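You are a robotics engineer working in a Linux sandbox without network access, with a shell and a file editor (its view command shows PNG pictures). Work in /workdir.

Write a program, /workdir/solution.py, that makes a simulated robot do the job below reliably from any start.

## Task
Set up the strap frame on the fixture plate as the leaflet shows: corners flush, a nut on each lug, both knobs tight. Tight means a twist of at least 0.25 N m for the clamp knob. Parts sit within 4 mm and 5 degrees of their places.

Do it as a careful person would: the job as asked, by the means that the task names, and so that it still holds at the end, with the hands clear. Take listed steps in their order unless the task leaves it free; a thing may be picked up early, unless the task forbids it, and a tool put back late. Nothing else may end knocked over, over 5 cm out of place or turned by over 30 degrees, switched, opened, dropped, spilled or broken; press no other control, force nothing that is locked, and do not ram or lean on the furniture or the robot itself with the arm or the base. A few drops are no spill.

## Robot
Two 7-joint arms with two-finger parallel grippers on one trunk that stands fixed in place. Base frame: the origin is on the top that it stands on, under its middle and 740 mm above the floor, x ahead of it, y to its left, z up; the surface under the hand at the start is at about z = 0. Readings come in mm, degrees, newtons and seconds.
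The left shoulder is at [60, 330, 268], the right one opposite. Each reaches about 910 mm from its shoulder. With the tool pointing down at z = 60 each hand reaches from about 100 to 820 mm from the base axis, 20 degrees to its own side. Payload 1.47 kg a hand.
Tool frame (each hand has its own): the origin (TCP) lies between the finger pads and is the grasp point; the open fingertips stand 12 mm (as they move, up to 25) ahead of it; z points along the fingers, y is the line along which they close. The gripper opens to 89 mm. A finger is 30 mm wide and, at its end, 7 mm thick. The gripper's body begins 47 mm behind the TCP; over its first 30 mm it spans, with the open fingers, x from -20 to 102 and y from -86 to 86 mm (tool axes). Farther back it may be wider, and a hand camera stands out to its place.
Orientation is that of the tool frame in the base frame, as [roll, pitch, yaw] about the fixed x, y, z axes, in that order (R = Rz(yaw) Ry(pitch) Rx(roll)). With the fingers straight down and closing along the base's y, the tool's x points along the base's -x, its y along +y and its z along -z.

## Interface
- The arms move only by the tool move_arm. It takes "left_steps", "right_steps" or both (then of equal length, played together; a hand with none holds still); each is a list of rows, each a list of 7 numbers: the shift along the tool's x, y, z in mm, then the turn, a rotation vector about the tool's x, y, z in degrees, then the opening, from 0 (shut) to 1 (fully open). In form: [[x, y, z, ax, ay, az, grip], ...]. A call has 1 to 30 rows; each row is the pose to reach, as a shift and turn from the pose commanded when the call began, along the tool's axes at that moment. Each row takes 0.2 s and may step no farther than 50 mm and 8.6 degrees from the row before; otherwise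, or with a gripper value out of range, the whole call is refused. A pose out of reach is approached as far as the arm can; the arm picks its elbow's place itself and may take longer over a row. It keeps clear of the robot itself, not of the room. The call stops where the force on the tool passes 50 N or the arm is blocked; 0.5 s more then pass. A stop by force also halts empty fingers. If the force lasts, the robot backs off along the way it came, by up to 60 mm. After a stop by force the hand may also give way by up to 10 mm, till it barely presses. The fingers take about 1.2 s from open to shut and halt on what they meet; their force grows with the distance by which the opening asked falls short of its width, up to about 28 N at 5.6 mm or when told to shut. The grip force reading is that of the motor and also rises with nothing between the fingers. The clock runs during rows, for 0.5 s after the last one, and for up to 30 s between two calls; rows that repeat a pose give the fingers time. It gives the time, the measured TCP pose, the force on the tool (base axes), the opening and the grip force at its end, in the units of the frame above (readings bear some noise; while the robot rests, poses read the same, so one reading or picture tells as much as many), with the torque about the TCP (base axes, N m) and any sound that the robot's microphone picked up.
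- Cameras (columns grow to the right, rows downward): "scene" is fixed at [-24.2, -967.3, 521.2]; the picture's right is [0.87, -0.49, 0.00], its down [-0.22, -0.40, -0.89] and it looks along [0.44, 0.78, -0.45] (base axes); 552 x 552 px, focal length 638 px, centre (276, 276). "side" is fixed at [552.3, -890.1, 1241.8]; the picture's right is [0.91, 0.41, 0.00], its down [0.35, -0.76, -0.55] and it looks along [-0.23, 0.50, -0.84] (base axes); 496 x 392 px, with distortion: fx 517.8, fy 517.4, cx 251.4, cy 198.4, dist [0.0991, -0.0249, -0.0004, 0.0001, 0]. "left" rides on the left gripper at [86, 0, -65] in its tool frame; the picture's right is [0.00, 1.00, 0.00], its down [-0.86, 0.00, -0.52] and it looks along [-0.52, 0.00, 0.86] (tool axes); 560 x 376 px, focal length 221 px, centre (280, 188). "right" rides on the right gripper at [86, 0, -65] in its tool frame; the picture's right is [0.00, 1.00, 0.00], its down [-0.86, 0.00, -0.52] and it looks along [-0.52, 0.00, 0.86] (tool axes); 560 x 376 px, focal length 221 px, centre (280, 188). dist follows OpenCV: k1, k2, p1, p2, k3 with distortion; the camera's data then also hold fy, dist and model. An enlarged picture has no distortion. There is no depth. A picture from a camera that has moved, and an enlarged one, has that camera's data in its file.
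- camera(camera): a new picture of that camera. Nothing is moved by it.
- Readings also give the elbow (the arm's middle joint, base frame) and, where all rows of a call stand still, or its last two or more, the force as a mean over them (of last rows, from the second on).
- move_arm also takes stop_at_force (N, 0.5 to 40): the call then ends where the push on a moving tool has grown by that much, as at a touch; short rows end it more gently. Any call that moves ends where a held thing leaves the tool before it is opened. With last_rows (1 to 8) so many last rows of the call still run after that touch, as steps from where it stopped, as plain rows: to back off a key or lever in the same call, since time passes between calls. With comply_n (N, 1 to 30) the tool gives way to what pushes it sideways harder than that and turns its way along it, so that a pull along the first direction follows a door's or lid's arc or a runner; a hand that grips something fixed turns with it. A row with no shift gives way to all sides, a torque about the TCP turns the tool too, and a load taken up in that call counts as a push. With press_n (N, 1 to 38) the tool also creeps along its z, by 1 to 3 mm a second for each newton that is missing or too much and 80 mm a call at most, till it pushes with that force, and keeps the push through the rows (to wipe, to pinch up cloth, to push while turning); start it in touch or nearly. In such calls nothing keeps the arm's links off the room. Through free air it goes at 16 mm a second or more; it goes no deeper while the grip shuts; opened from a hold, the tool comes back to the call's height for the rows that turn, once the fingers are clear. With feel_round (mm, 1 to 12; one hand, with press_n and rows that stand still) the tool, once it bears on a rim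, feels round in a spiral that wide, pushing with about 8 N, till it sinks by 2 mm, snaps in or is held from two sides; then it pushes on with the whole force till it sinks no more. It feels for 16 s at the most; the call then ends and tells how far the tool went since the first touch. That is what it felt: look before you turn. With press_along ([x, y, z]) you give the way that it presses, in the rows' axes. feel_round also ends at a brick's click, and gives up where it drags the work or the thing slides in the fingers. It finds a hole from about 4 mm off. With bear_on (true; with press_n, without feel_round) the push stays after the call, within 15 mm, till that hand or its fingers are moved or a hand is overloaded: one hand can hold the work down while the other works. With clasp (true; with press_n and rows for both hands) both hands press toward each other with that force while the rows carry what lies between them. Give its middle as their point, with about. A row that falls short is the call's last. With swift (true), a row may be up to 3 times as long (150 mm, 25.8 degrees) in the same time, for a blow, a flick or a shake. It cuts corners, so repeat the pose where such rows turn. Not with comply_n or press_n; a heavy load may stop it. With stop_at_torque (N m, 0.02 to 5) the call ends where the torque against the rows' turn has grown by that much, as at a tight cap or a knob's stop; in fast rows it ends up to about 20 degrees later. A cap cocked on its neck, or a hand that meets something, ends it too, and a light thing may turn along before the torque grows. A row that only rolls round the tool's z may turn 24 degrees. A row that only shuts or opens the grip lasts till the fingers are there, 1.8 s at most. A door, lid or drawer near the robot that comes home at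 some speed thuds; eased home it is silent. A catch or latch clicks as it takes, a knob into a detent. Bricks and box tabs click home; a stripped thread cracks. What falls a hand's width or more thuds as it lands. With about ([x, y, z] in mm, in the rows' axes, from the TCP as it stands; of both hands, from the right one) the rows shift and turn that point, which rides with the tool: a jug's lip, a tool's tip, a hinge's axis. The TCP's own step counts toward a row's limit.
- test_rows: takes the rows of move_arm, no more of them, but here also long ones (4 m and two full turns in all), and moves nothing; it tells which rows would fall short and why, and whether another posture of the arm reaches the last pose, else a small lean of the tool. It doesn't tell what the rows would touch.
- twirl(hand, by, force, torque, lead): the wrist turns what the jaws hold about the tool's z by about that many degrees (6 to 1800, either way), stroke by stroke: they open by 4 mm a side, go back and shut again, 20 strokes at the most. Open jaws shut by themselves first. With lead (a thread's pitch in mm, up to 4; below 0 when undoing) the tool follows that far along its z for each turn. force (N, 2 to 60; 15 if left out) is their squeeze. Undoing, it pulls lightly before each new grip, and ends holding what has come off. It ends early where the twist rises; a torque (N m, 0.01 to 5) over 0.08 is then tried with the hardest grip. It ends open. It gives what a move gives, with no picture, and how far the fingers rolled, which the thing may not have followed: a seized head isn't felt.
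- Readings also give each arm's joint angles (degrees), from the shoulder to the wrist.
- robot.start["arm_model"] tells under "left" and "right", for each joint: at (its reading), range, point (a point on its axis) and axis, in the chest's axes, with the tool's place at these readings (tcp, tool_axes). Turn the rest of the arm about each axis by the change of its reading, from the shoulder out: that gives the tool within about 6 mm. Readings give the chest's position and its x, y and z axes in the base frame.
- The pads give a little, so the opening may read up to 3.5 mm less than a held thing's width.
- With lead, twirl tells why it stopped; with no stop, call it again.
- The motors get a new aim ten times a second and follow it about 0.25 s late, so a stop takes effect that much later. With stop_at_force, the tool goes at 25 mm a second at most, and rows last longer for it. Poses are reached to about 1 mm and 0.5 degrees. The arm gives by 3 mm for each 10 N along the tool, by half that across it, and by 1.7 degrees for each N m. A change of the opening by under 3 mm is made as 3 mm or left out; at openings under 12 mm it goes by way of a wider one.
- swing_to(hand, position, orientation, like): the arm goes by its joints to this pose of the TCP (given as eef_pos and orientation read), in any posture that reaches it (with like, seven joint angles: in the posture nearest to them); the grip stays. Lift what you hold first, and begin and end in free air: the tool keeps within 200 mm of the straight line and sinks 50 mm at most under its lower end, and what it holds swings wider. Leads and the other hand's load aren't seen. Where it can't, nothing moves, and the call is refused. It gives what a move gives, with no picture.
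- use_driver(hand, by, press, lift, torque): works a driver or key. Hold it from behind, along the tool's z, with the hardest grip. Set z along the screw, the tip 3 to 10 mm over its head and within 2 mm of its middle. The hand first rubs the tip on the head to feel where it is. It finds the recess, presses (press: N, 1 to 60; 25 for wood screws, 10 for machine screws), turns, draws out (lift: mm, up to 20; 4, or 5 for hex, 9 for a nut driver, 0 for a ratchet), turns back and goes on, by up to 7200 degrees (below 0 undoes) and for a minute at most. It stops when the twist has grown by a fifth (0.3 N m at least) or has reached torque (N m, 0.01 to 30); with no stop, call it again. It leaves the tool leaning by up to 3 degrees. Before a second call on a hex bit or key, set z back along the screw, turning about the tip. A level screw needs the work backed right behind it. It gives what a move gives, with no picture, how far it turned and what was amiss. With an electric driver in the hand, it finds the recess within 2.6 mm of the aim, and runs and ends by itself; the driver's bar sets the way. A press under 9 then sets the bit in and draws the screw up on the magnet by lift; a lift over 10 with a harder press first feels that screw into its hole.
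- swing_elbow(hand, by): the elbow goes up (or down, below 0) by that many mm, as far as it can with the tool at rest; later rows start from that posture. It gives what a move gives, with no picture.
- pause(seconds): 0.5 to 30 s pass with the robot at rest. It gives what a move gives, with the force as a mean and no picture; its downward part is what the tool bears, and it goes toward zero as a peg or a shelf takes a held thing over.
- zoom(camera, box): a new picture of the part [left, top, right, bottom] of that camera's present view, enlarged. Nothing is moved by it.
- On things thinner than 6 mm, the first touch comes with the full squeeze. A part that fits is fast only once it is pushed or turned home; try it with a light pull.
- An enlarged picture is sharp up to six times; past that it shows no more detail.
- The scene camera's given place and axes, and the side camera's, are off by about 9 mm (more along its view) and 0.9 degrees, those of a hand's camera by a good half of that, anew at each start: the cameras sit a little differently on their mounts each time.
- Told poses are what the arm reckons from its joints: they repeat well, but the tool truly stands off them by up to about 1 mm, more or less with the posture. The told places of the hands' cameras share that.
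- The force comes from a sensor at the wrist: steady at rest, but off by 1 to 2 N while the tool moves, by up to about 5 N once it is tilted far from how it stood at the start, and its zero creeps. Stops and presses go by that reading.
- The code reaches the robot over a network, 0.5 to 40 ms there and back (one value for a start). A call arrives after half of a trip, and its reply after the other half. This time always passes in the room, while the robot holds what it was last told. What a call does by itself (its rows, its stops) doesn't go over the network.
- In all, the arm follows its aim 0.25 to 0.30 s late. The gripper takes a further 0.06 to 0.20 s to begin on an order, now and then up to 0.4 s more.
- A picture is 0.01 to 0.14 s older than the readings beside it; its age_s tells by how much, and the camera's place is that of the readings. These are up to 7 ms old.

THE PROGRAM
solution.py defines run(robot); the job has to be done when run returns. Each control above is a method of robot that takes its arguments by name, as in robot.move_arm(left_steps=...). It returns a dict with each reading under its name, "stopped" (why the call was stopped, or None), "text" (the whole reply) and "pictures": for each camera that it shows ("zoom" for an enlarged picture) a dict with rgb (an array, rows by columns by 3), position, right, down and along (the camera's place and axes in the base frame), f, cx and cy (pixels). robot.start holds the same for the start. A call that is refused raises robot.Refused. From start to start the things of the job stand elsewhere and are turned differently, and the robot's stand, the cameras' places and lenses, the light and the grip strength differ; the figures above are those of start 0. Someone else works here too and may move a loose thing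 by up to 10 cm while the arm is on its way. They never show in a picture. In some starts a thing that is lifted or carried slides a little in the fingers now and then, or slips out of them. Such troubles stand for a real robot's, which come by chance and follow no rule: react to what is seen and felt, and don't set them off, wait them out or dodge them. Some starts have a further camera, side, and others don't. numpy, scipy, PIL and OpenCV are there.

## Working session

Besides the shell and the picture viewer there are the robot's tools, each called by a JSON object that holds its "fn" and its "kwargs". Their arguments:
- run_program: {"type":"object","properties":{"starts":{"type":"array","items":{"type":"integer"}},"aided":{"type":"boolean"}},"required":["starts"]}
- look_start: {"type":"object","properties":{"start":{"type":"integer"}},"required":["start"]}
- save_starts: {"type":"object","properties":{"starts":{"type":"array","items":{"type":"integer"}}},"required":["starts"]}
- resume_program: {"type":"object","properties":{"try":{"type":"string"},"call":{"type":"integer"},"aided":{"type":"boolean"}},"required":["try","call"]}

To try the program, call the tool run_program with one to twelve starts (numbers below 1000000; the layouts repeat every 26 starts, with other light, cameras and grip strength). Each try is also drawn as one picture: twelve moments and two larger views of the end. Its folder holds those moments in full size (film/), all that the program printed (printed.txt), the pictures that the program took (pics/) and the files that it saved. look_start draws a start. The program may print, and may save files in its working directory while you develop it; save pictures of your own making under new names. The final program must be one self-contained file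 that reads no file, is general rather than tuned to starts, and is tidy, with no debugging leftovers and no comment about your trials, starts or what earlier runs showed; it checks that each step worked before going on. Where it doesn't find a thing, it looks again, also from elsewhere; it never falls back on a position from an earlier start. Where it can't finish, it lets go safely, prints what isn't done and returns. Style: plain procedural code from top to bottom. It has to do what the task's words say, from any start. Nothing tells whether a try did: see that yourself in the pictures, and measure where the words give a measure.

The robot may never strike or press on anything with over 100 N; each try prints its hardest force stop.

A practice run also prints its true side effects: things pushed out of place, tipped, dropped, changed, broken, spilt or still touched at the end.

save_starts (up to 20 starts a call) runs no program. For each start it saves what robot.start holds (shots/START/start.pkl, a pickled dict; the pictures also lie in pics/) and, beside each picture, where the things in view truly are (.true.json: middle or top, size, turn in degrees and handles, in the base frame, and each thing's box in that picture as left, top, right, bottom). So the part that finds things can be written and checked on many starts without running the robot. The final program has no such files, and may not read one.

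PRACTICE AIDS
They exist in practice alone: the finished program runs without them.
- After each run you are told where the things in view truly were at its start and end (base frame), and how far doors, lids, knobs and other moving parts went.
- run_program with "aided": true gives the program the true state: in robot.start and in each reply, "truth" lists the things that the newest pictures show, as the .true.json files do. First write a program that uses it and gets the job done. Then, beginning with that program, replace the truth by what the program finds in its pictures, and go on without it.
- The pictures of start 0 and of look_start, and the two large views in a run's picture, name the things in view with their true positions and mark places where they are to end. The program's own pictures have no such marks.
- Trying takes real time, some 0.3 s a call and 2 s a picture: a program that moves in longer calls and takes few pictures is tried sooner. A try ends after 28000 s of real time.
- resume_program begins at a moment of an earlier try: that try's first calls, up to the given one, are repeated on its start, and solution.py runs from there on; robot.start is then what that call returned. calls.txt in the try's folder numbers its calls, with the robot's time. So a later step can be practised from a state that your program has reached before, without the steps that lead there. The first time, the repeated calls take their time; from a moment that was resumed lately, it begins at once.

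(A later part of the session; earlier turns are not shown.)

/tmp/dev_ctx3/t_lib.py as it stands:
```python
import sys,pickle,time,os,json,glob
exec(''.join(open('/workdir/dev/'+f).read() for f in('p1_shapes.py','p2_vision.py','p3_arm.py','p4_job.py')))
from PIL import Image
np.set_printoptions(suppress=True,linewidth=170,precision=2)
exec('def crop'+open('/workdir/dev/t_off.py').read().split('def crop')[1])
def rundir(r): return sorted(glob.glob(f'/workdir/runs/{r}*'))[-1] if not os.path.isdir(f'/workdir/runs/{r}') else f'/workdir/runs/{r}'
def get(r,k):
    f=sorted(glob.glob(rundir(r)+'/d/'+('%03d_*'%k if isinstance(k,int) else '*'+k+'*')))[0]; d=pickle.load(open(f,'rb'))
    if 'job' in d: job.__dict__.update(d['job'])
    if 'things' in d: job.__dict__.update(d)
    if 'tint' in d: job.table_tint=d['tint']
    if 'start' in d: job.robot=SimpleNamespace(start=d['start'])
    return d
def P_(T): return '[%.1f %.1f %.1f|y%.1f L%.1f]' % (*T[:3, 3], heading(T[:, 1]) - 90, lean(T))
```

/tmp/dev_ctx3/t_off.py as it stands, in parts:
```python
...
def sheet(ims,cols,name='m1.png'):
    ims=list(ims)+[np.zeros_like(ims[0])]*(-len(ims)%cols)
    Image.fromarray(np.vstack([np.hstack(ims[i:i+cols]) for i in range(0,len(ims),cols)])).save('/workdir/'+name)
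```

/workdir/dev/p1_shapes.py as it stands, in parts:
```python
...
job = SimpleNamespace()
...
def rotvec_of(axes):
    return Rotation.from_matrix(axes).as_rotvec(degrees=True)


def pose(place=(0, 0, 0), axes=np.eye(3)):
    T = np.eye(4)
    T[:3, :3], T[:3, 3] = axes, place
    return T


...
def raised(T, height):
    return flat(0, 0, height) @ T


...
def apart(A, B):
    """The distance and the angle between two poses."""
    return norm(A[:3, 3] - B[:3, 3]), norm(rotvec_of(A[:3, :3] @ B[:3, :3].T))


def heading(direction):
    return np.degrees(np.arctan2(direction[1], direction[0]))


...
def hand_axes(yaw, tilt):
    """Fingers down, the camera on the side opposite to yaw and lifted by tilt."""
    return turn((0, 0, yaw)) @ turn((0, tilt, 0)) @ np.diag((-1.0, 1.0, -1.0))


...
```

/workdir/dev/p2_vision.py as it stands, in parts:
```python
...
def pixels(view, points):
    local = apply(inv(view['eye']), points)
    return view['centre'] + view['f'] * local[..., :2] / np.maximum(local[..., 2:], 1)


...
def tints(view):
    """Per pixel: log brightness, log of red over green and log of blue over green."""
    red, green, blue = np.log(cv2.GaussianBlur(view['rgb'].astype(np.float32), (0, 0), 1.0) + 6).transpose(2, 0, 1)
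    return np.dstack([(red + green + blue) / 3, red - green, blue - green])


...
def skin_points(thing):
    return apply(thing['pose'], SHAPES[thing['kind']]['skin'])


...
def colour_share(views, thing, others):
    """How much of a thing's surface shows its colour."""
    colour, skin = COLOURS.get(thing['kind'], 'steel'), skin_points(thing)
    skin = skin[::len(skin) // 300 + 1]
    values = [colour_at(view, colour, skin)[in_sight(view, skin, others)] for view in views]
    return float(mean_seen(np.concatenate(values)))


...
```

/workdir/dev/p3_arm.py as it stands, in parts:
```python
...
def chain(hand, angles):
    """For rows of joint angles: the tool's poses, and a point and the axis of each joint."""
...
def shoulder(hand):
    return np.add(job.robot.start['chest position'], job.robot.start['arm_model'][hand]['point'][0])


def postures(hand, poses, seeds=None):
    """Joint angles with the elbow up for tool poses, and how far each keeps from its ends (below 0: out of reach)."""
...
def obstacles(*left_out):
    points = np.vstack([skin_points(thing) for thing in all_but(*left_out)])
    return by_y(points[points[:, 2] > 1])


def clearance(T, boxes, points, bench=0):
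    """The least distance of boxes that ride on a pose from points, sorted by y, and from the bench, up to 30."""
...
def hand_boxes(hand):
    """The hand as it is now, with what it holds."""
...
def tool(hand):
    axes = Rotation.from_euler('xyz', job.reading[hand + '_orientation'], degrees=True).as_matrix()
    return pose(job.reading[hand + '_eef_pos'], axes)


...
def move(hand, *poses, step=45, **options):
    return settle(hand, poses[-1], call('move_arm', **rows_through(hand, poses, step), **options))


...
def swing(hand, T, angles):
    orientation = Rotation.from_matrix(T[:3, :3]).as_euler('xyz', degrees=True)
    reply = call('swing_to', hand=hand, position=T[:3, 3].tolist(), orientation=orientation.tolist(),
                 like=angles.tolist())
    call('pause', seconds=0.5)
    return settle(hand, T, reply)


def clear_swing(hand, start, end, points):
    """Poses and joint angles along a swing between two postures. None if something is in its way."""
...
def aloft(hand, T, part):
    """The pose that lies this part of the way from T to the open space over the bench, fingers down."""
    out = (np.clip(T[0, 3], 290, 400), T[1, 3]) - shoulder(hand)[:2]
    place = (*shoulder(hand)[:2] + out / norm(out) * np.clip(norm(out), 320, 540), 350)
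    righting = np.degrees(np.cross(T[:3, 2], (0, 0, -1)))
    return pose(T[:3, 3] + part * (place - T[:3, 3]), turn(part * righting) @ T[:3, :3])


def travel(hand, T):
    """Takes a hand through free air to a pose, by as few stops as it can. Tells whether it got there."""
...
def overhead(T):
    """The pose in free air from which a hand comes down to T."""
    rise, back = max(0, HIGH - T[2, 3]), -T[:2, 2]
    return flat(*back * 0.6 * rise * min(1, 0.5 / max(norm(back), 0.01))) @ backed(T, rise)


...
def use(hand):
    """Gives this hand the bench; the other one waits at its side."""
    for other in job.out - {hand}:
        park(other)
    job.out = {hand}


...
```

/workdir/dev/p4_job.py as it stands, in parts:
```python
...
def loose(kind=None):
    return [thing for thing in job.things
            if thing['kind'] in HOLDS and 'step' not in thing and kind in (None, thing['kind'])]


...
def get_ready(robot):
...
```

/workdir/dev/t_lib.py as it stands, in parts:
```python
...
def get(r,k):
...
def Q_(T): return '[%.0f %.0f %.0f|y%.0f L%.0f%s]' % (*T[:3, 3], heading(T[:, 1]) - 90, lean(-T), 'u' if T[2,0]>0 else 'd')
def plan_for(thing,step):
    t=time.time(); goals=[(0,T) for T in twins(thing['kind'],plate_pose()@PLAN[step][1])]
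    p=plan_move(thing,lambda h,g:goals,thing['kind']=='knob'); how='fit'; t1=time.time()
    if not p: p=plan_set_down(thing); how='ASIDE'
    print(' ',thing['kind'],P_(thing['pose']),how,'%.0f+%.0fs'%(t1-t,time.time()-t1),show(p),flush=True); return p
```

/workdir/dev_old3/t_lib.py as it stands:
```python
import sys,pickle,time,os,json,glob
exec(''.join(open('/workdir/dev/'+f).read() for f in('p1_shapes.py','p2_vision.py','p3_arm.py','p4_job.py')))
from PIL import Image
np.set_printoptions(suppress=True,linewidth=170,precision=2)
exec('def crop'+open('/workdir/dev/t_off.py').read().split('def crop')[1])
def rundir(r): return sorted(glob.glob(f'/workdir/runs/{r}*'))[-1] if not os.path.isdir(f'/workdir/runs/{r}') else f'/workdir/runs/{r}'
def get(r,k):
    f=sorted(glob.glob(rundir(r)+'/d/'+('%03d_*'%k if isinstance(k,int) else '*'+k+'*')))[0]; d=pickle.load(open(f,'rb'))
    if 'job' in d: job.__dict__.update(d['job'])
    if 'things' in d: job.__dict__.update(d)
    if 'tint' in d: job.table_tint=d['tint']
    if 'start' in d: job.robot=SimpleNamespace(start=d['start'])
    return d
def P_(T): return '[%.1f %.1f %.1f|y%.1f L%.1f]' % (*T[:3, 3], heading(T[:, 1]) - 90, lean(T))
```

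```bash
cd /workdir; cat > /tmp/a.py <<'E'
exec(open('/workdir/dev/t_lib.py').read())
ims=[]
for r,k in (('017_start10',180),('017_start10',182),('017_start12',188),('017_start5',174)):
    d=get(r,k); v=d['views'][0]; t=dict(kind='nut',pose=d['T'])
    print(r,k,colour_share([v],t,d['others']),job.table_tint[v['hand']])
    tt=tints(v)-job.table_tint[v['hand']]; uv=pixels(v,skin_points(t)).astype(int); x=tt[uv[:,1],uv[:,0]]
    print(' nut light/cool',np.percentile(x[:,0],(10,50,90)),np.percentile(x[:,2]-x[:,1],(10,50,90)),' all',np.median(tt.reshape(-1,3),axis=0))
    ims.append(cv2.resize(v['rgb'],(560,376)))
sheet(ims,2)
E
python /tmp/a.py
```

```text
017_start10 180 0.4729441918697454 [ 4.7   0.05 -0.17]
 nut light/cool [-0.7  -0.43 -0.25] [0.01 0.13 0.22]  all [-0.06  0.    0.  ]
017_start10 182 0.1444670004287952 [ 4.7   0.05 -0.17]
 nut light/cool [-1.11 -0.74 -0.61] [-0.11  0.02  0.14]  all [-0.45  0.01 -0.02]
017_start12 188 0.08208121866139058 [ 4.8   0.05 -0.16]
 nut light/cool [-1.   -0.79 -0.56] [-0.06  0.05  0.11]  all [-0.54  0.01 -0.03]
017_start5 174 0.55517767891666 [ 4.8   0.02 -0.15]
 nut light/cool [-1.17 -0.39 -0.04] [-0.02  0.2   0.26]  all [-0.57 -0.   -0.  ]
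```

View /workdir/m1.png

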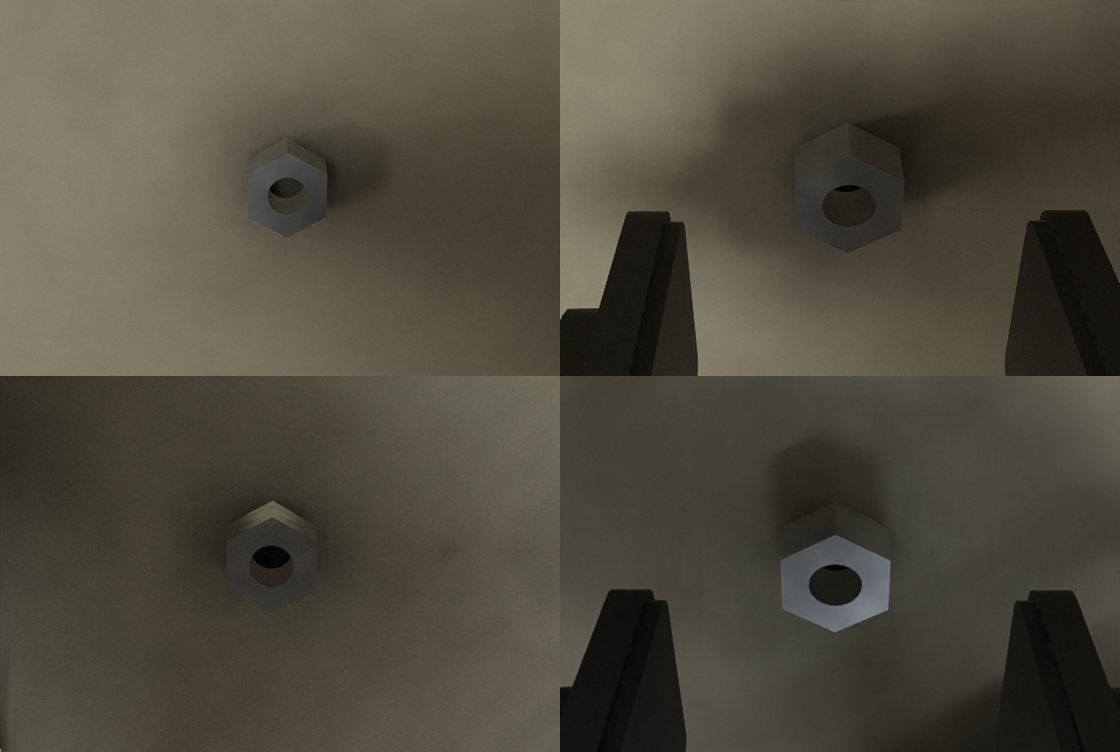

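```bash
cd /workdir; awk '$1>=786 && $1<=813' runs/017_start3/say.txt | grep -v "  err" | cut -c1-175; echo; awk '$1>=232 && $1<=283' runs/017_start12/say.txt | grep -v "  err" | cut -c1-195
```

```text
 786   874       move_ r [ 477.6 -410.5  150.2] F [ 0.6 -0.3  0.2] w 16.8 27.8 t892   
 787   877       swing r [356.3   5.5 150.4] F [ 0.8 -0.6  0.2] w 16.8 27.7 t895   [-26.   0.  26.  -0.  -1.   0.   1.]
 790   878    fit 185 plate_seen plate share 0.87 d [-0.4  0.4 -0.2] [ 0.  -0.   0.1]
 791   878    fit 186 check_hold nut share 0.80 d [-0.2 -0.  -2.2] [ 0.  -0.1 -0. ]
 791   878    fit 187 check_hold nut share 0.81 d [ 0.5 -0.  -0.4] [ 0.   0.2 -0. ]
 792   880       move_ r [355.3   5.3  97.3] F [ 0.5 -0.4  0.3] w 16.8 28.0 t898   
 793   880    fit 188 check_hold nut share 0.90 d [ 0.5  0.  -0.2] [ 0. -0.  0.]
 793   880    fit 189 check_hold nut share 0.90 d [ 0. -0. -0.] [0. 0. 0.]
 794   883       move_ r [354.5   5.7  79.4] F [ 0.7 -0.3  0.7] w 16.8 27.9 t900 {'stop_at_force': 6}  
 795   887       move_ r [354.6   6.9  60.8] F [ 0.7 -0.8  1.3] w 16.8 27.8 t903 {'stop_at_force': 10} stopped in row 11 (right hand): the force on the tool changed by as much
 796   917       move_ r [354.7   6.2  49.6] F [ 0.  -0.9  2. ] w 16.8 28.4 t920 {'press_n': 14, 'feel_round': 4, 'press_along': [-0.0034800215909550503, -0.000855948062504929
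 796   917    TEXT ["right joints allow a turn about the tool's z of: [130.0, -270.0]", 'the right tool went since the first touch: [0.2, -0.9, -11.1]', 'stopped in row 1 (rig
 797   919       move_ r [354.5   6.5  87.4] F [ 0.5 -0.2  0.4] w 16.8 28.1 t922   
 798   919    fit 190 check_hold nut share 0.92 d [-0.1 -0.   0.2] [-0.   0.4  0. ]
 798   919    fit 191 check_hold nut share 0.93 d [ 0.4 -0.  -0.3] [-0.   0.8  0. ]
 799   921       move_ r [354.5   6.7  78.9] F [ 0.7 -0.5  0.4] w 16.8 27.8 t923 {'stop_at_force': 6}  
 800   922       move_ r [355.3   5.1  79.2] F [ 0.7 -0.4  0.7] w 16.8 28.0 t924 {'stop_at_force': 6}  
 801   922       move_ r [353.8   6.7  78.9] F [ 0.7 -0.4  0.1] w 16.8 28.3 t925 {'stop_at_force': 6}  
 802   923       move_ r [354.7   6.   78.9] F [ 0.7 -0.5  0.5] w 16.8 27.8 t925 {'stop_at_force': 6}  
 803   928       move_ r [355.3   5.9  49.6] F [ 0.7 -0.1  1.3] w 16.8 27.6 t929 {'stop_at_force': 10} stopped in row 14 (right hand): the force on the tool changed by as much
 804   941       move_ r [355.3   4.4  49.9] F [0.  0.  1.7] w 16.8 28.0 t937 {'press_n': 14, 'feel_round': 4, 'press_along': [0.0027437795214974876, -0.0004392425354259028, 0
 804   941    TEXT ["right joints allow a turn about the tool's z of: [130.0, -260.0]", 'the right tool went since the first touch: [-0.1, -1.5, 0.3]', 'stopped in row 1 (righ
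 805   943       move_ r [355.8   4.3  87.3] F [ 0.6 -0.2  0.2] w 16.8 27.8 t939   
 806   943    fit 192 check_hold nut share 0.91 d [ 0.2 -0.2 -0.1] [-0.   0.2  0. ]
 806   943    fit 193 check_hold nut share 0.91 d [ 0.3 -0.  -0.2] [-0.   0.5  0. ]
 807   945       move_ r [354.8   5.4  78.6] F [0.6 0.  0.8] w 16.8 27.6 t940 {'stop_at_force': 6}  
 808   945       move_ r [354.8   5.3  78.9] F [ 0.6 -0.1  0.8] w 16.8 27.8 t941 {'stop_at_force': 6}  
 809   946       move_ r [354.2   6.9  78.9] F [ 0.6 -0.1  0.6] w 16.8 27.9 t941 {'stop_at_force': 6}  
 810   947       move_ r [354.7   5.4  78.8] F [ 0.5 -0.5  0.6] w 16.8 27.9 t942 {'stop_at_force': 6}  
 811   951       move_ r [355.2   5.9  49.6] F [ 0.2 -0.5  1.7] w 16.8 28.2 t946 {'stop_at_force': 10} stopped in row 14 (right hand): the force on the tool changed by as much
 812   965       move_ r [355.7   4.7  49.9] F [0.  0.1 1.6] w 16.8 27.7 t954 {'press_n': 14, 'feel_round': 4, 'press_along': [0.0063774610103373595, 0.00016274453868737724, 0
 812   965    TEXT ["right joints allow a turn about the tool's z of: [130.0, -260.0]", 'the right tool went since the first touch: [0.4, -1.5, 0.3]', 'stopped in row 1 (right
 813   967       move_ r [356.3   4.7  86.6] F [ 0.5 -0.3  0.5] w 16.8 27.6 t956   
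 813   967 TROUBLE the nut does not go into its place

 232   364       swing r [ 412.4 -292.   146.7] F [-0.2 -0.1 -0.5] w 0.0 22.5 t287   
 235   365       move_ r [ 412.2 -291.9  146.7] F [-0.4  0.1 -0.4] w 45.1 0.0 t289   
 236   365    fit 41 sight stop pin share 0.74 d [-1.7  0.2 -0. ] [-0.   0.   0.8]
 236   366    fit 42 sight stop pin share 0.74 d [-0. -0. -0.] [-0.  0. -0.]
 237   366       move_ r [ 376.5 -259.8   61.4] F [-0.3  0.2 -0.1] w 45.1 0.1 t290   
 238   367    fit 43 sight stop pin share 0.57 d [-1.6 -0.1 -0. ] [-0.   0.  -0.6]
 239   367       move_ r [ 375.  -259.7   61.6] F [-0.3 -0.1 -0.4] w 39.3 0.1 t292   
 240   368       move_ r [ 374.5 -254.    37.5] F [-0.3 -0.1 -0.5] w 39.3 0.0 t294 {'stop_at_force': 4}  
 241   369       move_ r [ 374.6 -254.    37.6] F [-0.1  0.  -0.3] w 24.8 28.0 t295   
 242   371       move_ r [ 407.8 -292.6  146.6] F [-0.2  0.2 -2.1] w 24.8 28.3 t297   
 243   373       swing r [ 381.9 -112.5  146.9] F [-0.6 -0.1 -1.9] w 24.8 27.7 t300   
 245   376       swing r [255.4  55.  150.3] F [-0.3 -0.1 -1.7] w 24.8 27.5 t303   
 248   377    fit 44 plate_seen plate share 0.89 d [-0.3 -0.4 -0.5] [-0.   0.1  0. ]
 249   378    fit 45 check_hold stop pin share 0.54 d [-1.4 -0.  -0.6] [-0.   0.1 -0. ]
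 249   378    fit 46 check_hold stop pin share 0.94 d [ 2.7  0.  -3. ] [-0.   2.3 -0. ]
 250   379       move_ r [255.9  25.7  78. ] F [-0.4  0.4 -1.7] w 24.8 27.4 t305   
 251   379    fit 47 check_hold stop pin share 0.92 d [-0.5 -0.2 -0. ] [-0.  0. -0.]
 251   379    fit 48 check_hold stop pin share 0.92 d [0. 0. 0.] [-0.  0. -0.]
 252   381       move_ r [255.4  24.8  59.5] F [-0.5  0.1 -1.6] w 24.8 28.4 t308 {'stop_at_force': 6}  
 253   383       move_ r [256.   25.5  46.8] F [-0.2  0.  -0.1] w 24.8 27.4 t310 {'stop_at_force': 10} stopped in row 8 (right hand): the force on the tool changed by as much as was asked; the co
 254   399       move_ r [255.8  22.4  46.8] F [-3.8 -0.9  8.8] w 24.4 28.0 t327 {'press_n': 14, 'feel_round': 4, 'press_along': [-0.6377115635587461, 0.00021338289130096568, 0.7702752210549161]}
 254   399    TEXT ["right joints allow a turn about the tool's z of: [40.0, -360.0]", 'the right tool went since the first touch: [-0.1, -3.1, 0.0]'] [-0.13, -0.07, 0.08] [72.2, 32.3, -4.1, 106.
 255   400       move_ r [257.2  21.6  64.1] F [-0.6  0.1 -2.2] w 24.4 27.9 t328   
 256   400    fit 49 check_hold stop pin share 0.69 d [1.5 0.2 1. ] [ 0.  -0.1  0. ]
 256   400    fit 50 check_hold stop pin share 0.88 d [-1.7 -0.  -2.2] [-0.  -9.5 -0. ]
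 257   402       move_ r [255.9  26.3  56.2] F [-0.8  0.2 -1.9] w 24.4 28.5 t330 {'stop_at_force': 6}  
 258   403       move_ r [255.7  26.3  45.5] F [-1.  -0.3  0.1] w 24.4 27.8 t332 {'stop_at_force': 10} stopped in row 8 (right hand): the force on the tool changed by as much as was asked; the co
 259   409       move_ r [256.   27.5  45.4] F [-0.8 -0.2  0. ] w 24.4 27.5 t338 {'press_n': 14, 'feel_round': 4, 'press_along': [-0.7568853196934223, 0.0011993770917705527, 0.6535466122069462]} 
 259   409    TEXT ["right joints allow a turn about the tool's z of: [30.0, -360.0]", 'the right tool went since the first touch: [0.5, 1.0, 0.0]', 'stopped in row 1 (right hand): it sank and be
 260   410       move_ r [256.2  27.1  64.1] F [-0.6  0.2 -2. ] w 24.4 28.3 t339   
 261   411    fit 51 check_hold stop pin share 0.92 d [0.1 0.1 0.1] [ 0.  -0.2  0. ]
 261   411    fit 52 check_hold stop pin share 0.91 d [ 0.2 -0.   1. ] [-0.   2.6  0. ]
 262   412       move_ r [256.4  26.5  55.6] F [-0.5  0.2 -1.8] w 24.4 28.0 t341 {'stop_at_force': 6}  
 263   412       move_ r [255.   26.2  56.2] F [-0.9  0.1 -1.8] w 24.4 27.3 t342 {'stop_at_force': 6}  
 264   413       move_ r [255.3  26.   55.8] F [-0.8  0.3 -1.8] w 24.4 27.8 t342 {'stop_at_force': 6}  
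 265   413       move_ r [256.4  26.1  55.7] F [-0.7  0.2 -1.9] w 24.4 27.6 t343 {'stop_at_force': 6}  
 266   415       move_ r [256.4  26.8  45.4] F [-1.1 -0.1  0.2] w 24.4 27.6 t345 {'stop_at_force': 10} stopped in row 8 (right hand): the force on the tool changed by as much as was asked; the co
 267   423       move_ r [255.6  24.7  45.6] F [-0.3  0.4 -0.1] w 24.4 27.8 t353 {'press_n': 14, 'feel_round': 4, 'press_along': [-0.7591527151901857, 0.0006981770533981912, 0.6509121811490174]} 
 267   423    TEXT ["right joints allow a turn about the tool's z of: [30.0, -360.0]", 'the right tool went since the first touch: [-0.4, -2.1, 0.2]', 'stopped in row 1 (right hand): it sank and 
 268   423       move_ r [255.5  24.2  63.5] F [-0.6 -0.1 -2.1] w 24.4 27.3 t354   
 268   423 TROUBLE the stop pin does not go into its place
 269   425       move_ r [255.9  50.3 149.6] F [-0.4  0.  -2. ] w 24.4 28.5 t355   
 270   425    REFUSED swing_to it found no way there; nothing moved
 271   426       swing r [255.2  49.9 240.1] F [-0.4  0.1 -1.9] w 24.4 27.5 t357   
 273   427    REFUSED swing_to it found no way there; nothing moved
 273   427    NO ROUTE right [200.5 49.9 150.0|y-0.0 L49.0]
 273   427 TROUBLE the right arm does not reach there
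 274   431       swing r [426.4 -80.3 172.8] F [-0.3 -0.1 -1.9] w 24.4 28.3 t362   
 276   436       swing r [ 553.1 -303.2  150.3] F [ 0.4  0.2 -1.6] w 24.4 27.5 t367   
 279   437    fit 53 check_hold stop pin share 0.64 d [3.3 0.5 1.2] [-0.  -0.2 -0. ]
 279   437    fit 54 check_hold stop pin share 0.93 d [-1.3 -0.   0.7] [ 0.  -3.1  0.1]
 280   439       move_ r [ 536.7 -275.8   42.3] F [ 0.2  0.1 -1.6] w 24.4 27.9 t370   
 281   440       move_ r [ 535.6 -275.4   37. ] F [ 0.2  0.3 -1.5] w 24.4 28.3 t371 {'stop_at_force': 3} stopped in row 4 (right hand): the force on the tool changed by as much as was asked; the 
 282   441       move_ r [ 535.7 -275.4   37. ] F [ 0.2  0.1 -0.3] w 38.9 0.1 t372   
 283   442       move_ r [ 552.7 -305.2  149.8] F [ 0.4  0.2 -0.6] w 38.9 0.0 t374   
 283   442    fit 55 plate_seen plate share 0.00 d [0. 0. 0.] [0. 0. 0.]
 283   442 STEP 3 stop pin [-75. -75.] 56
 283   442 plan stop pin [524.4 -255.0 0.0|y-60.0 L0.4] 0s right cost 0.4 w25 pick [524.2 -254.8 42.3|y-165.0 L0.4] -> [255.9 5.8 6.0|y-120.0 L0.0] tool [255.9 5.8 48.2|y-120.0 L0.0] open 39/39 h
```

```bash
cd /workdir; grep -n -i -E "passed|50 N|blocked" runs/017_start12/say.txt | cut -c1-260 | head; grep -n -E "stopped" runs/017_start12/say.txt | grep -v -E "changed by as much|sank" | cut -c1-250 | head; sed -n '115,122p' runs/017_start12/calls.txt | cut -c1-330
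```

```text
886: 644   815       move_ l [354.1 204.7  60.5] F [1.  0.6 0. ] w 16.8 28.1 t789 {'stop_at_force': 10} stopped in row 10 (left hand): the force on the tool passed its limit at 50 N (the readings are from after the stop); the commanded pose is now the measured
888: 645   833    TEXT ["left joints allow a turn about the tool's z of: [200.0, -160.0]", 'the left tool went since the first touch: [-0.6, 1.1, -11.0]', 'stops so far: 1, the hardest at 50 N', 'stopped in row 1 (left hand): it sank and bears again, or is hel
886: 644   815       move_ l [354.1 204.7  60.5] F [1.  0.6 0. ] w 16.8 28.1 t789 {'stop_at_force': 10} stopped in row 10 (left hand): the force on the tool passed its limit at 50 N (the readings are from after the stop); the commanded pose is now th
115 155.9 s swing_to
116 156.9 s pause
117 159.8 s swing_to
118 160.8 s pause
119 164.9 s swing_to
120 165.9 s pause
121 166.0 s test_rows
122 167.3 s move_arm
```

```bash
cd /workdir; cp solution.py /tmp/sol_keep.py; cat > dev/exp2.py <<'E'

def run(robot):
    np.set_printoptions(suppress=True, linewidth=200, precision=0)
    get_ready(robot); out=open('say.txt','w')
    for hand, x, y, z, yaw, tilt in (('left',213,-296.8,150,-207.3,18),('left',215,-290.8,150,-192.3,18),('left',216,-284,150,-177.3,18),('left',153.4,-179.8,150,84.2,0),('left',153.4,-179.8,150,-215.8,0),
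            ('right',192,234,150,-92.8,18),('right',191,208.7,150,-92.8,6),('right',192,234,150,87.2,18),('right',200.5,49.9,150,0,49),('right',254.9,-149.7,150,-270,60),('right',242,164.5,138,-249.3,25)):
        use(hand); job.out={hand}
        for sign in (1,-1):
            T = pose((x,y,z), hand_axes(yaw, sign*tilt))
            ang, room = postures(hand, [T])
            if room[0] < 0 or (sign<0 and not tilt): continue
            A = aloft(hand, T, 1); ok = travel(hand, A)
            row = inv(job.aim[hand]) @ T
            text = robot.test_rows(**{hand+'_steps': [[*row[:3,3].tolist(), *rotvec_of(row[:3,:3]).tolist(), 0]]})['text']
            try: swing(hand, T, ang[0]); res='OK'
            except robot.Refused as e: res='REFUSED'
            print(hand,x,y,z,yaw,sign*tilt,'room %.0f'%room[0],ang[0],ok,res,'|',text[:400].replace('\n',' / '),file=out)
            print('    joints',chain(hand,ang)[1][0][[3,4,6]].round().tolist(),file=out)
            if res=='REFUSED':
                move(hand,T); print('    by rows',apart(tool(hand),T),job.reading['stopped'],job.reading[hand+'_joint angles'],file=out)
                move(hand,A)
    print(job.reading['left_elbow'],job.reading['left_joint angles'],file=out)
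E
cat dev/p1_shapes.py dev/p2_vision.py dev/p3_arm.py dev/p4_job.py dev/exp2.py > solution.py
```

```text
(no output)
```

{"fn": "run_program", "kwargs": {"starts": [12]}}

```text
start 12: the program ran to its end; ended at 109 s after 84 calls; force stops 0; side effects: none; picture: runs/018_start12/film.png
truly, at the start (base frame, mm): stop pin middle [191.0, -287.0, 21.0], turned 164.0 degrees; stop pin middle [367.0, -250.0, 14.0], turned -146.0 degrees; stop pin middle [165.0, -46.0, 21.0], turned -140.0 degrees; stop pin middle [473.0, -350.0, 21.0], turned -14.0 degrees; locating pin middle [474.0, 46.0, 24.0], turned -59.0 degrees; strap lug middle [410.0, -155.0, 18.0], turned -91.0 degrees; weld nut middle [528.0, -22.0, 5.0], turned 2.0 degrees; long frame tube middle [256.0, 442.0, 13.0], turned -90.0 degrees; short frame tube middle [315.0, 341.0, 13.0], turned -150.0 degrees; clamp bar middle [512.0, 244.0, 5.0], turned -173.0 degrees; thick washer middle [411.0, -272.0, 18.0], turned -90.0 degrees; locating pin middle [568.0, -171.0, 24.0], turned -141.0 degrees; strap lug middle [411.0, -214.0, 18.0], turned -90.0 degrees; weld nut middle [496.0, 144.0, 5.0], turned -89.0 degrees; long frame tube middle [194.0, 261.0, 13.0], turned -93.0 degrees; short frame tube middle [367.0, 450.0, 13.0], turned 69.0 degrees
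truly, at the end (base frame, mm): stop pin middle [191.0, -287.0, 21.0], turned 164.0 degrees; stop pin middle [367.0, -250.0, 14.0], turned -146.0 degrees; stop pin middle [165.0, -46.0, 21.0], turned -140.0 degrees; stop pin middle [473.0, -350.0, 21.0], turned -14.0 degrees; locating pin middle [474.0, 46.0, 24.0], turned -59.0 degrees; strap lug middle [410.0, -155.0, 18.0], turned -91.0 degrees; weld nut middle [528.0, -22.0, 5.0], turned 2.0 degrees; long frame tube middle [256.0, 442.0, 13.0], turned -90.0 degrees; short frame tube middle [315.0, 341.0, 13.0], turned -150.0 degrees; clamp bar middle [512.0, 244.0, 5.0], turned -173.0 degrees; thick washer middle [411.0, -272.0, 18.0], turned -90.0 degrees; locating pin middle [568.0, -171.0, 24.0], turned -141.0 degrees; strap lug middle [411.0, -214.0, 18.0], turned -90.0 degrees; weld nut middle [496.0, 144.0, 5.0], turned -89.0 degrees; long frame tube middle [194.0, 261.0, 13.0], turned -93.0 degrees; short frame tube middle [367.0, 450.0, 13.0], turned 69.0 degrees
```

```bash
cd /workdir; cp /tmp/sol_keep.py solution.py; cut -c1-420 runs/018_start12/say.txt
```

```text
left 213 -296.8 150 -207.3 -18 room 43 [70. 56.  3. 44. 10. 92. 44.] True REFUSED | left hand would fall short: row 1 (row 1: the arm would meet the other arm; short by 18.0 mm and 1.0 degrees; no clear posture reaches the last pose from here; it does with the tool turned by [-13.0, 7.0, 5.0] degrees about the base axes)
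    joints [[150.0, 72.0, 388.0], [259.0, -261.0, 401.0], [254.0, -318.0, 292.0]]
    by rows (np.float64(18.648324321504077), np.float64(1.4135424337915883)) None [68.5, 51.1, 6.4, 50.6, 6.7, 90.2, 45.1]
left 215 -290.8 150 -192.3 -18 room 59 [68. 48.  3. 60. 13. 82. 56.] True REFUSED | left hand would fall short: row 1 (row 1: the arm would meet the other arm; short by 17.0 mm and 1.0 degrees; no clear posture reaches the last pose from here; it does with the tool turned by [-12.0, -8.0, 3.0] degrees about the base axes)
    joints [[150.0, 94.0, 426.0], [263.0, -237.0, 398.0], [260.0, -301.0, 292.0]]
    by rows (np.float64(17.307512819582143), np.float64(1.1117539942291002)) None [65.9, 44.7, 7.7, 62.7, 9.1, 81.8, 57.3]
left 216 -284 150 -177.3 -18 room 71 [67. 41.  4. 72. 15. 73. 68.] True OK | every row is in reach
    joints [[146.0, 115.0, 455.0], [262.0, -211.0, 394.0], [262.0, -282.0, 292.0]]
left 153.4 -179.8 150 84.2 0 room 64 [ 80.  14.  -0. 113.   0.  53. -16.] True REFUSED | left hand would fall short: row 1 (row 1: the arm would meet the other arm; short by 91.0 mm and 0.0 degrees; no clear posture reaches the last pose from here; it does with the tool turned by [-12.0, -9.0, 0.0] degrees about the base axes)
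    joints [[82.0, 210.0, 540.0], [140.0, -105.0, 397.0], [153.0, -180.0, 300.0]]
    by rows (np.float64(91.08128238008071), np.float64(0.2236067750451253)) None [64.8, 10.3, 10.0, 104.8, -1.7, 65.1, -20.4]
left 153.4 -179.8 150 -215.8 0 room 64 [ 79.  14.   1. 113.  -0.  53.  44.] True OK | every row is in reach
    joints [[83.0, 211.0, 540.0], [140.0, -105.0, 397.0], [153.0, -180.0, 300.0]]
right 192 234 150 -92.8 18 room 60 [ 76.  15.   0. 117.   7.  30. -16.] True REFUSED | right hand would fall short: row 1 (row 1: the arm would meet the other arm; short by 40.0 mm and 3.0 degrees; no clear posture reaches the last pose from here; it does with the tool turned by [1.0, 14.0, 5.0] degrees about the base axes)
    joints [[91.0, -206.0, 537.0], [163.0, 90.0, 362.0], [190.0, 188.0, 292.0]]
    by rows (np.float64(40.6514452387612), np.float64(3.2999999999999985)) None [67.8, 12.1, 6.9, 113.7, 2.8, 40.0, -14.6]
right 191 208.7 150 -92.8 6 room 66 [ 76.  17.  -0. 111.   2.  47. -12.] True REFUSED | right hand would fall short: row 1 (row 1: the arm would meet the other arm; short by 30.0 mm and 1.0 degrees; no clear posture reaches the last pose from here; it does with the tool turned by [1.0, 15.0, 2.0] degrees about the base axes)
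    joints [[92.0, -200.0, 534.0], [170.0, 110.0, 388.0], [190.0, 193.0, 299.0]]
    by rows (np.float64(29.285320554844525), np.float64(0.8136039247743588)) None [70.3, 14.7, 4.7, 108.5, 0.0, 51.8, -12.4]
right 192 234 150 87.2 -18 room 8 [ 79.  15.  -3. 117.   8.  30. 163.] True OK | every row is in reach
    joints [[87.0, -205.0, 537.0], [162.0, 90.0, 362.0], [190.0, 188.0, 292.0]]
right 200.5 49.9 150 0 49 room 26 [  48.   17.    1.  115.   35.   85. -145.] True OK | every row is in reach
    joints [[150.0, -227.0, 533.0], [346.0, 7.0, 359.0], [314.0, 50.0, 248.0]]
right 254.9 -149.7 150 -270 60 room 8 [ 66.  12.  -2. 127. -22.  98. 163.] True OK | every row is in reach
    joints [[108.0, -227.0, 543.0], [233.0, 28.0, 336.0], [255.0, -20.0, 225.0]]
right 242 164.5 138 -249.3 25 room 22 [ 78.  32.  -2.  86. -13.  82. 149.] True REFUSED | right hand would fall short: row 1 (row 1: the arm would meet the other arm; short by 18.0 mm and 2.0 degrees; no clear posture reaches the last pose from here; it does with the tool turned by [-5.0, 13.0, -6.0] degrees about the base axes)
    joints [[105.0, -134.0, 487.0], [190.0, 193.0, 389.0], [220.0, 224.0, 274.0]]
    by rows (np.float64(17.112860660918138), np.float64(2.0084134591065674)) None [73.2, 30.0, 2.6, 87.4, -14.5, 82.2, 149.6]
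right 242 164.5 138 -249.3 -25 room 49 [ 68.   9.  -2. 128.  37.  30. 105.] True OK | every row is in reach
    joints [[98.0, -242.0, 550.0], [217.0, 24.0, 353.0], [264.0, 105.0, 274.0]]
[58.9, 348.0, 565.0] [-88.3, -6.8, -1.6, 119.0, -0.1, 67.7, 80.2]
```

```bash
cd /workdir; for s in 3 6 10; do echo == $s; grep -v "  err" runs/017_start$s/say.txt | grep -B4 "has slipped" | cut -c1-190; done; grep -h "check_hold" runs/017_start*/say.txt | awk '{print}' | python -c "
import sys,re
for l in sys.stdin:
    m=re.search(r'share ([\d.]+) d \[(.*?)\] \[(.*?)\]',l); d=[float(x) for x in m.group(2).split()]; s=float(m.group(1))
    if s>0.75 and max(map(abs,d))>2.4: print(l.strip()[:120])
"
```

```text
== 3
 408   504       move_ r [ 626.8 -434.3   72. ] F [0.1 0.1 0.2] w 21.9 0.0 t485   
 409   505       move_ r [ 627.  -434.5   46.7] F [-0.3 -0.1  0.3] w 21.9 0.1 t487 {'stop_at_force': 4}  
 410   506       move_ r [ 627.  -434.4   46.6] F [ 0.1 -0.1  0.3] w 8.0 27.8 t489   
 411   508       move_ r [ 626.2 -434.3  113.8] F [0.  0.2 0. ] w 0.0 21.5 t490  stopped in row 5 (right hand): the held thing left the tool; the commanded pose is now the measured one 
 411   508 TROUBLE the locating pin has slipped out of the fingers
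== 6
 257   387       move_ r [ 525.3 -361.2   31.4] F [-0.3 -0.2  0. ] w 38.7 0.0 t305 {'stop_at_force': 4}  
 258   388       move_ r [ 525.2 -361.2   31.3] F [-0.6 -0.1  0.1] w 24.8 28.1 t306   
 259   390       move_ r [ 532.6 -326.   150.4] F [ 0.1 -0.3 -1.5] w 24.8 27.9 t308   
 260   392       swing r [ 409.5 -139.1  138.1] F [-0.7  0.8 -0.2] w 0.0 22.9 t311  stopped (right hand): the held thing left the tool; the commanded pose is now the measured one 
 261   392 TROUBLE the stop pin has slipped out of the fingers
== 10
 125   271       move_ l [ 162.9 -121.9   42.5] F [ 0.  -0.1  0.1] w 39.2 0.1 t166 {'stop_at_force': 4}  
 126   272       move_ l [ 162.9 -121.8   42.4] F [0.2 0.1 0.3] w 24.8 23.7 t168   
 127   273       move_ l [ 162.6 -121.3  150.6] F [ 0.3 -0.1 -1.4] w 24.8 24.2 t169   
 128   274       swing l [383.2 101.8 154.2] F [ 3.4  3.6 -0.8] w 0.0 18.2 t171  stopped (left hand): the held thing left the tool; the commanded pose is now the measured one [21.  8.  2. -8
 129   275 TROUBLE the stop pin has slipped out of the fingers
--
 630   745       move_ l [411.8 -52.6  60.1] F [ 0.5  0.  -0.4] w 71.6 0.1 t692   
 631   746       move_ l [411.8 -52.3  34.9] F [ 0.7 -0.1  0. ] w 71.6 0.0 t694 {'stop_at_force': 4}  
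 632   748       move_ l [411.8 -52.3  35. ] F [1.  0.  0.1] w 58.0 23.8 t696   
 633   750       move_ l [411.5 -52.6 118. ] F [ 0.6 -0.2 -0.2] w 12.4 1.4 t698  stopped in row 5 (left hand): the held thing left the tool; the commanded pose is now the measured one 
 633   750 TROUBLE the lug has slipped out of the fingers
--
 671   780       move_ l [414.2 -52.5  60.5] F [ 0.5 -0.2  0. ] w 72.4 0.0 t726   
 672   782       move_ l [414.4 -53.1  35.1] F [ 0.7 -0.1  0.1] w 72.4 0.1 t729 {'stop_at_force': 4}  
 673   784       move_ l [414.4 -53.1  35.1] F [0.7 0.3 0.3] w 58.0 23.8 t731   
 674   785       move_ l [414.3 -52.4 133.3] F [ 0.7 -0.3 -0.1] w 16.8 1.4 t733  stopped in row 6 (left hand): the held thing left the tool; the commanded pose is now the measured one 
 674   785 TROUBLE the lug has slipped out of the fingers
249   378    fit 46 check_hold stop pin share 0.94 d [ 2.7  0.  -3. ] [-0.   2.3 -0. ]
347   449    fit 52 check_hold stop pin share 0.89 d [ 0.1 -0.   2.6] [0.1 0.1 0.2]
592   682    fit 118 check_hold long tube share 0.81 d [-0.7  0.1  5.3] [-0.  -2.9  0.1]
243   394    fit 43 check_hold stop pin share 0.76 d [ 3.  -1.3 -1.3] [0.1 0.1 0.1]
121   269    fit 10 check_hold stop pin share 0.81 d [-1.6 -0.4  2.8] [ 0.1  0.1 -0. ]
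452   612    fit 100 check_hold long tube share 0.83 d [ 6.5 -0.1 -0.9] [-0.  -0.8  0.1]
```

```bash
cd /workdir; grep -E "STEP 6" runs/017_start6/say.txt | head -4;  cat > /tmp/a.py <<'E'
exec(open('/workdir/dev/t_lib.py').read())
def probe(hand,here,T,ang0=None):
    points=obstacles(job.held)
    out = T[:2, 3] + here[:2, 3] - 2 * shoulder(hand)[:2]
    stops = [here, raised(here, 90), aloft(hand, here, 0.45), aloft(hand, here, 1),
             pose((*shoulder(hand)[:2] + 380 * out / norm(out), 350), hand_axes(heading(out) + 180, 0)),
             aloft(hand, T, 1), aloft(hand, T, 0.45), raised(T, 90), T]
    angles, room = postures(hand, stops)
    for s,a,r in zip(stops,angles,room): print(Q_(s),a.round(),round(r), round(clearance(s,hand_boxes(hand),points)))
    for a in range(8): print(a,[int(clear_swing(hand,angles[a],angles[b],points) is not None) if b>a else '-' for b in range(9)])
get('017_start5','stock'); get('017_start5',71)
job.reading={'left_grip_width':25,'right_grip_width':25}
t=[t for t in loose('long tube') if t['pose'][0,3]<200][0]
p=plan_for(t,6); t['in_hand']=inv(p.grip); job.held=t
probe(p.hand,overhead(p.pick.pose@p.grip),overhead(raised(p.place.pose,30)@p.grip))
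E
python /tmp/a.py
```

```text
 404   532 STEP 6 long tube [50.  0.] 83
 404   539 STEP 6 long tube [50.  0.] 84
 404   548 STEP 6 long tube [50.  0.] 85
 434   596 STEP 6 long tube [50.  0.] 92
  long tube [144.8 425.2 0.0|y-184.2 L0.0] fit 3+0s left cost 5.5 w25 pick [156 424 33|y-184 L30d] -> [380.3 179.0 18.3|y-270.0 L0.0] tool [380 167 51|y-270 L30d] open 39/39 hover 0.0 grip [ 1.   0.  10.8]
[192 422 150|y-184 L30d] [-20. -34.   2. 161. -11.  82. -19.] 16 27
[192 422 240|y-184 L30d] [-19. -40.   1. 149. -10.  99. -22.] 28 27
[266 434 240|y-184 L17d] [-20. -35.   1. 145.  -7.  86. -23.] 32 30
[358 449 350|y-184 L1d] [-20. -29.  -1. 124.  -1.  87. -25.] 53 30
[433 254 350|y-191 L0d] [ 12. -19.  -0. 116.  -0.  83.   0.] 61 30
[380 147 350|y-270 L1d] [ 32. -20.  -1. 117.  -2.  84. -59.] 60 30
[380 147 240|y-270 L17d] [ 38. -12.   0. 127. -14.  76. -47.] 50 30
[380 147 240|y-270 L30d] [ 43.  -4.   1. 120. -21.  86. -41.] 57 30
[380 147 150|y-270 L30d] [ 43.   2.   0. 128. -23.  72. -36.] 49 0
0 ['-', 1, 1, 1, 1, 1, 1, 1, 0]
1 ['-', '-', 1, 1, 1, 1, 1, 1, 1]
2 ['-', '-', '-', 1, 1, 1, 1, 1, 1]
3 ['-', '-', '-', '-', 1, 1, 1, 1, 1]
4 ['-', '-', '-', '-', '-', 1, 1, 1, 0]
5 ['-', '-', '-', '-', '-', '-', 1, 1, 0]
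6 ['-', '-', '-', '-', '-', '-', '-', 1, 0]
7 ['-', '-', '-', '-', '-', '-', '-', '-', 0]
```

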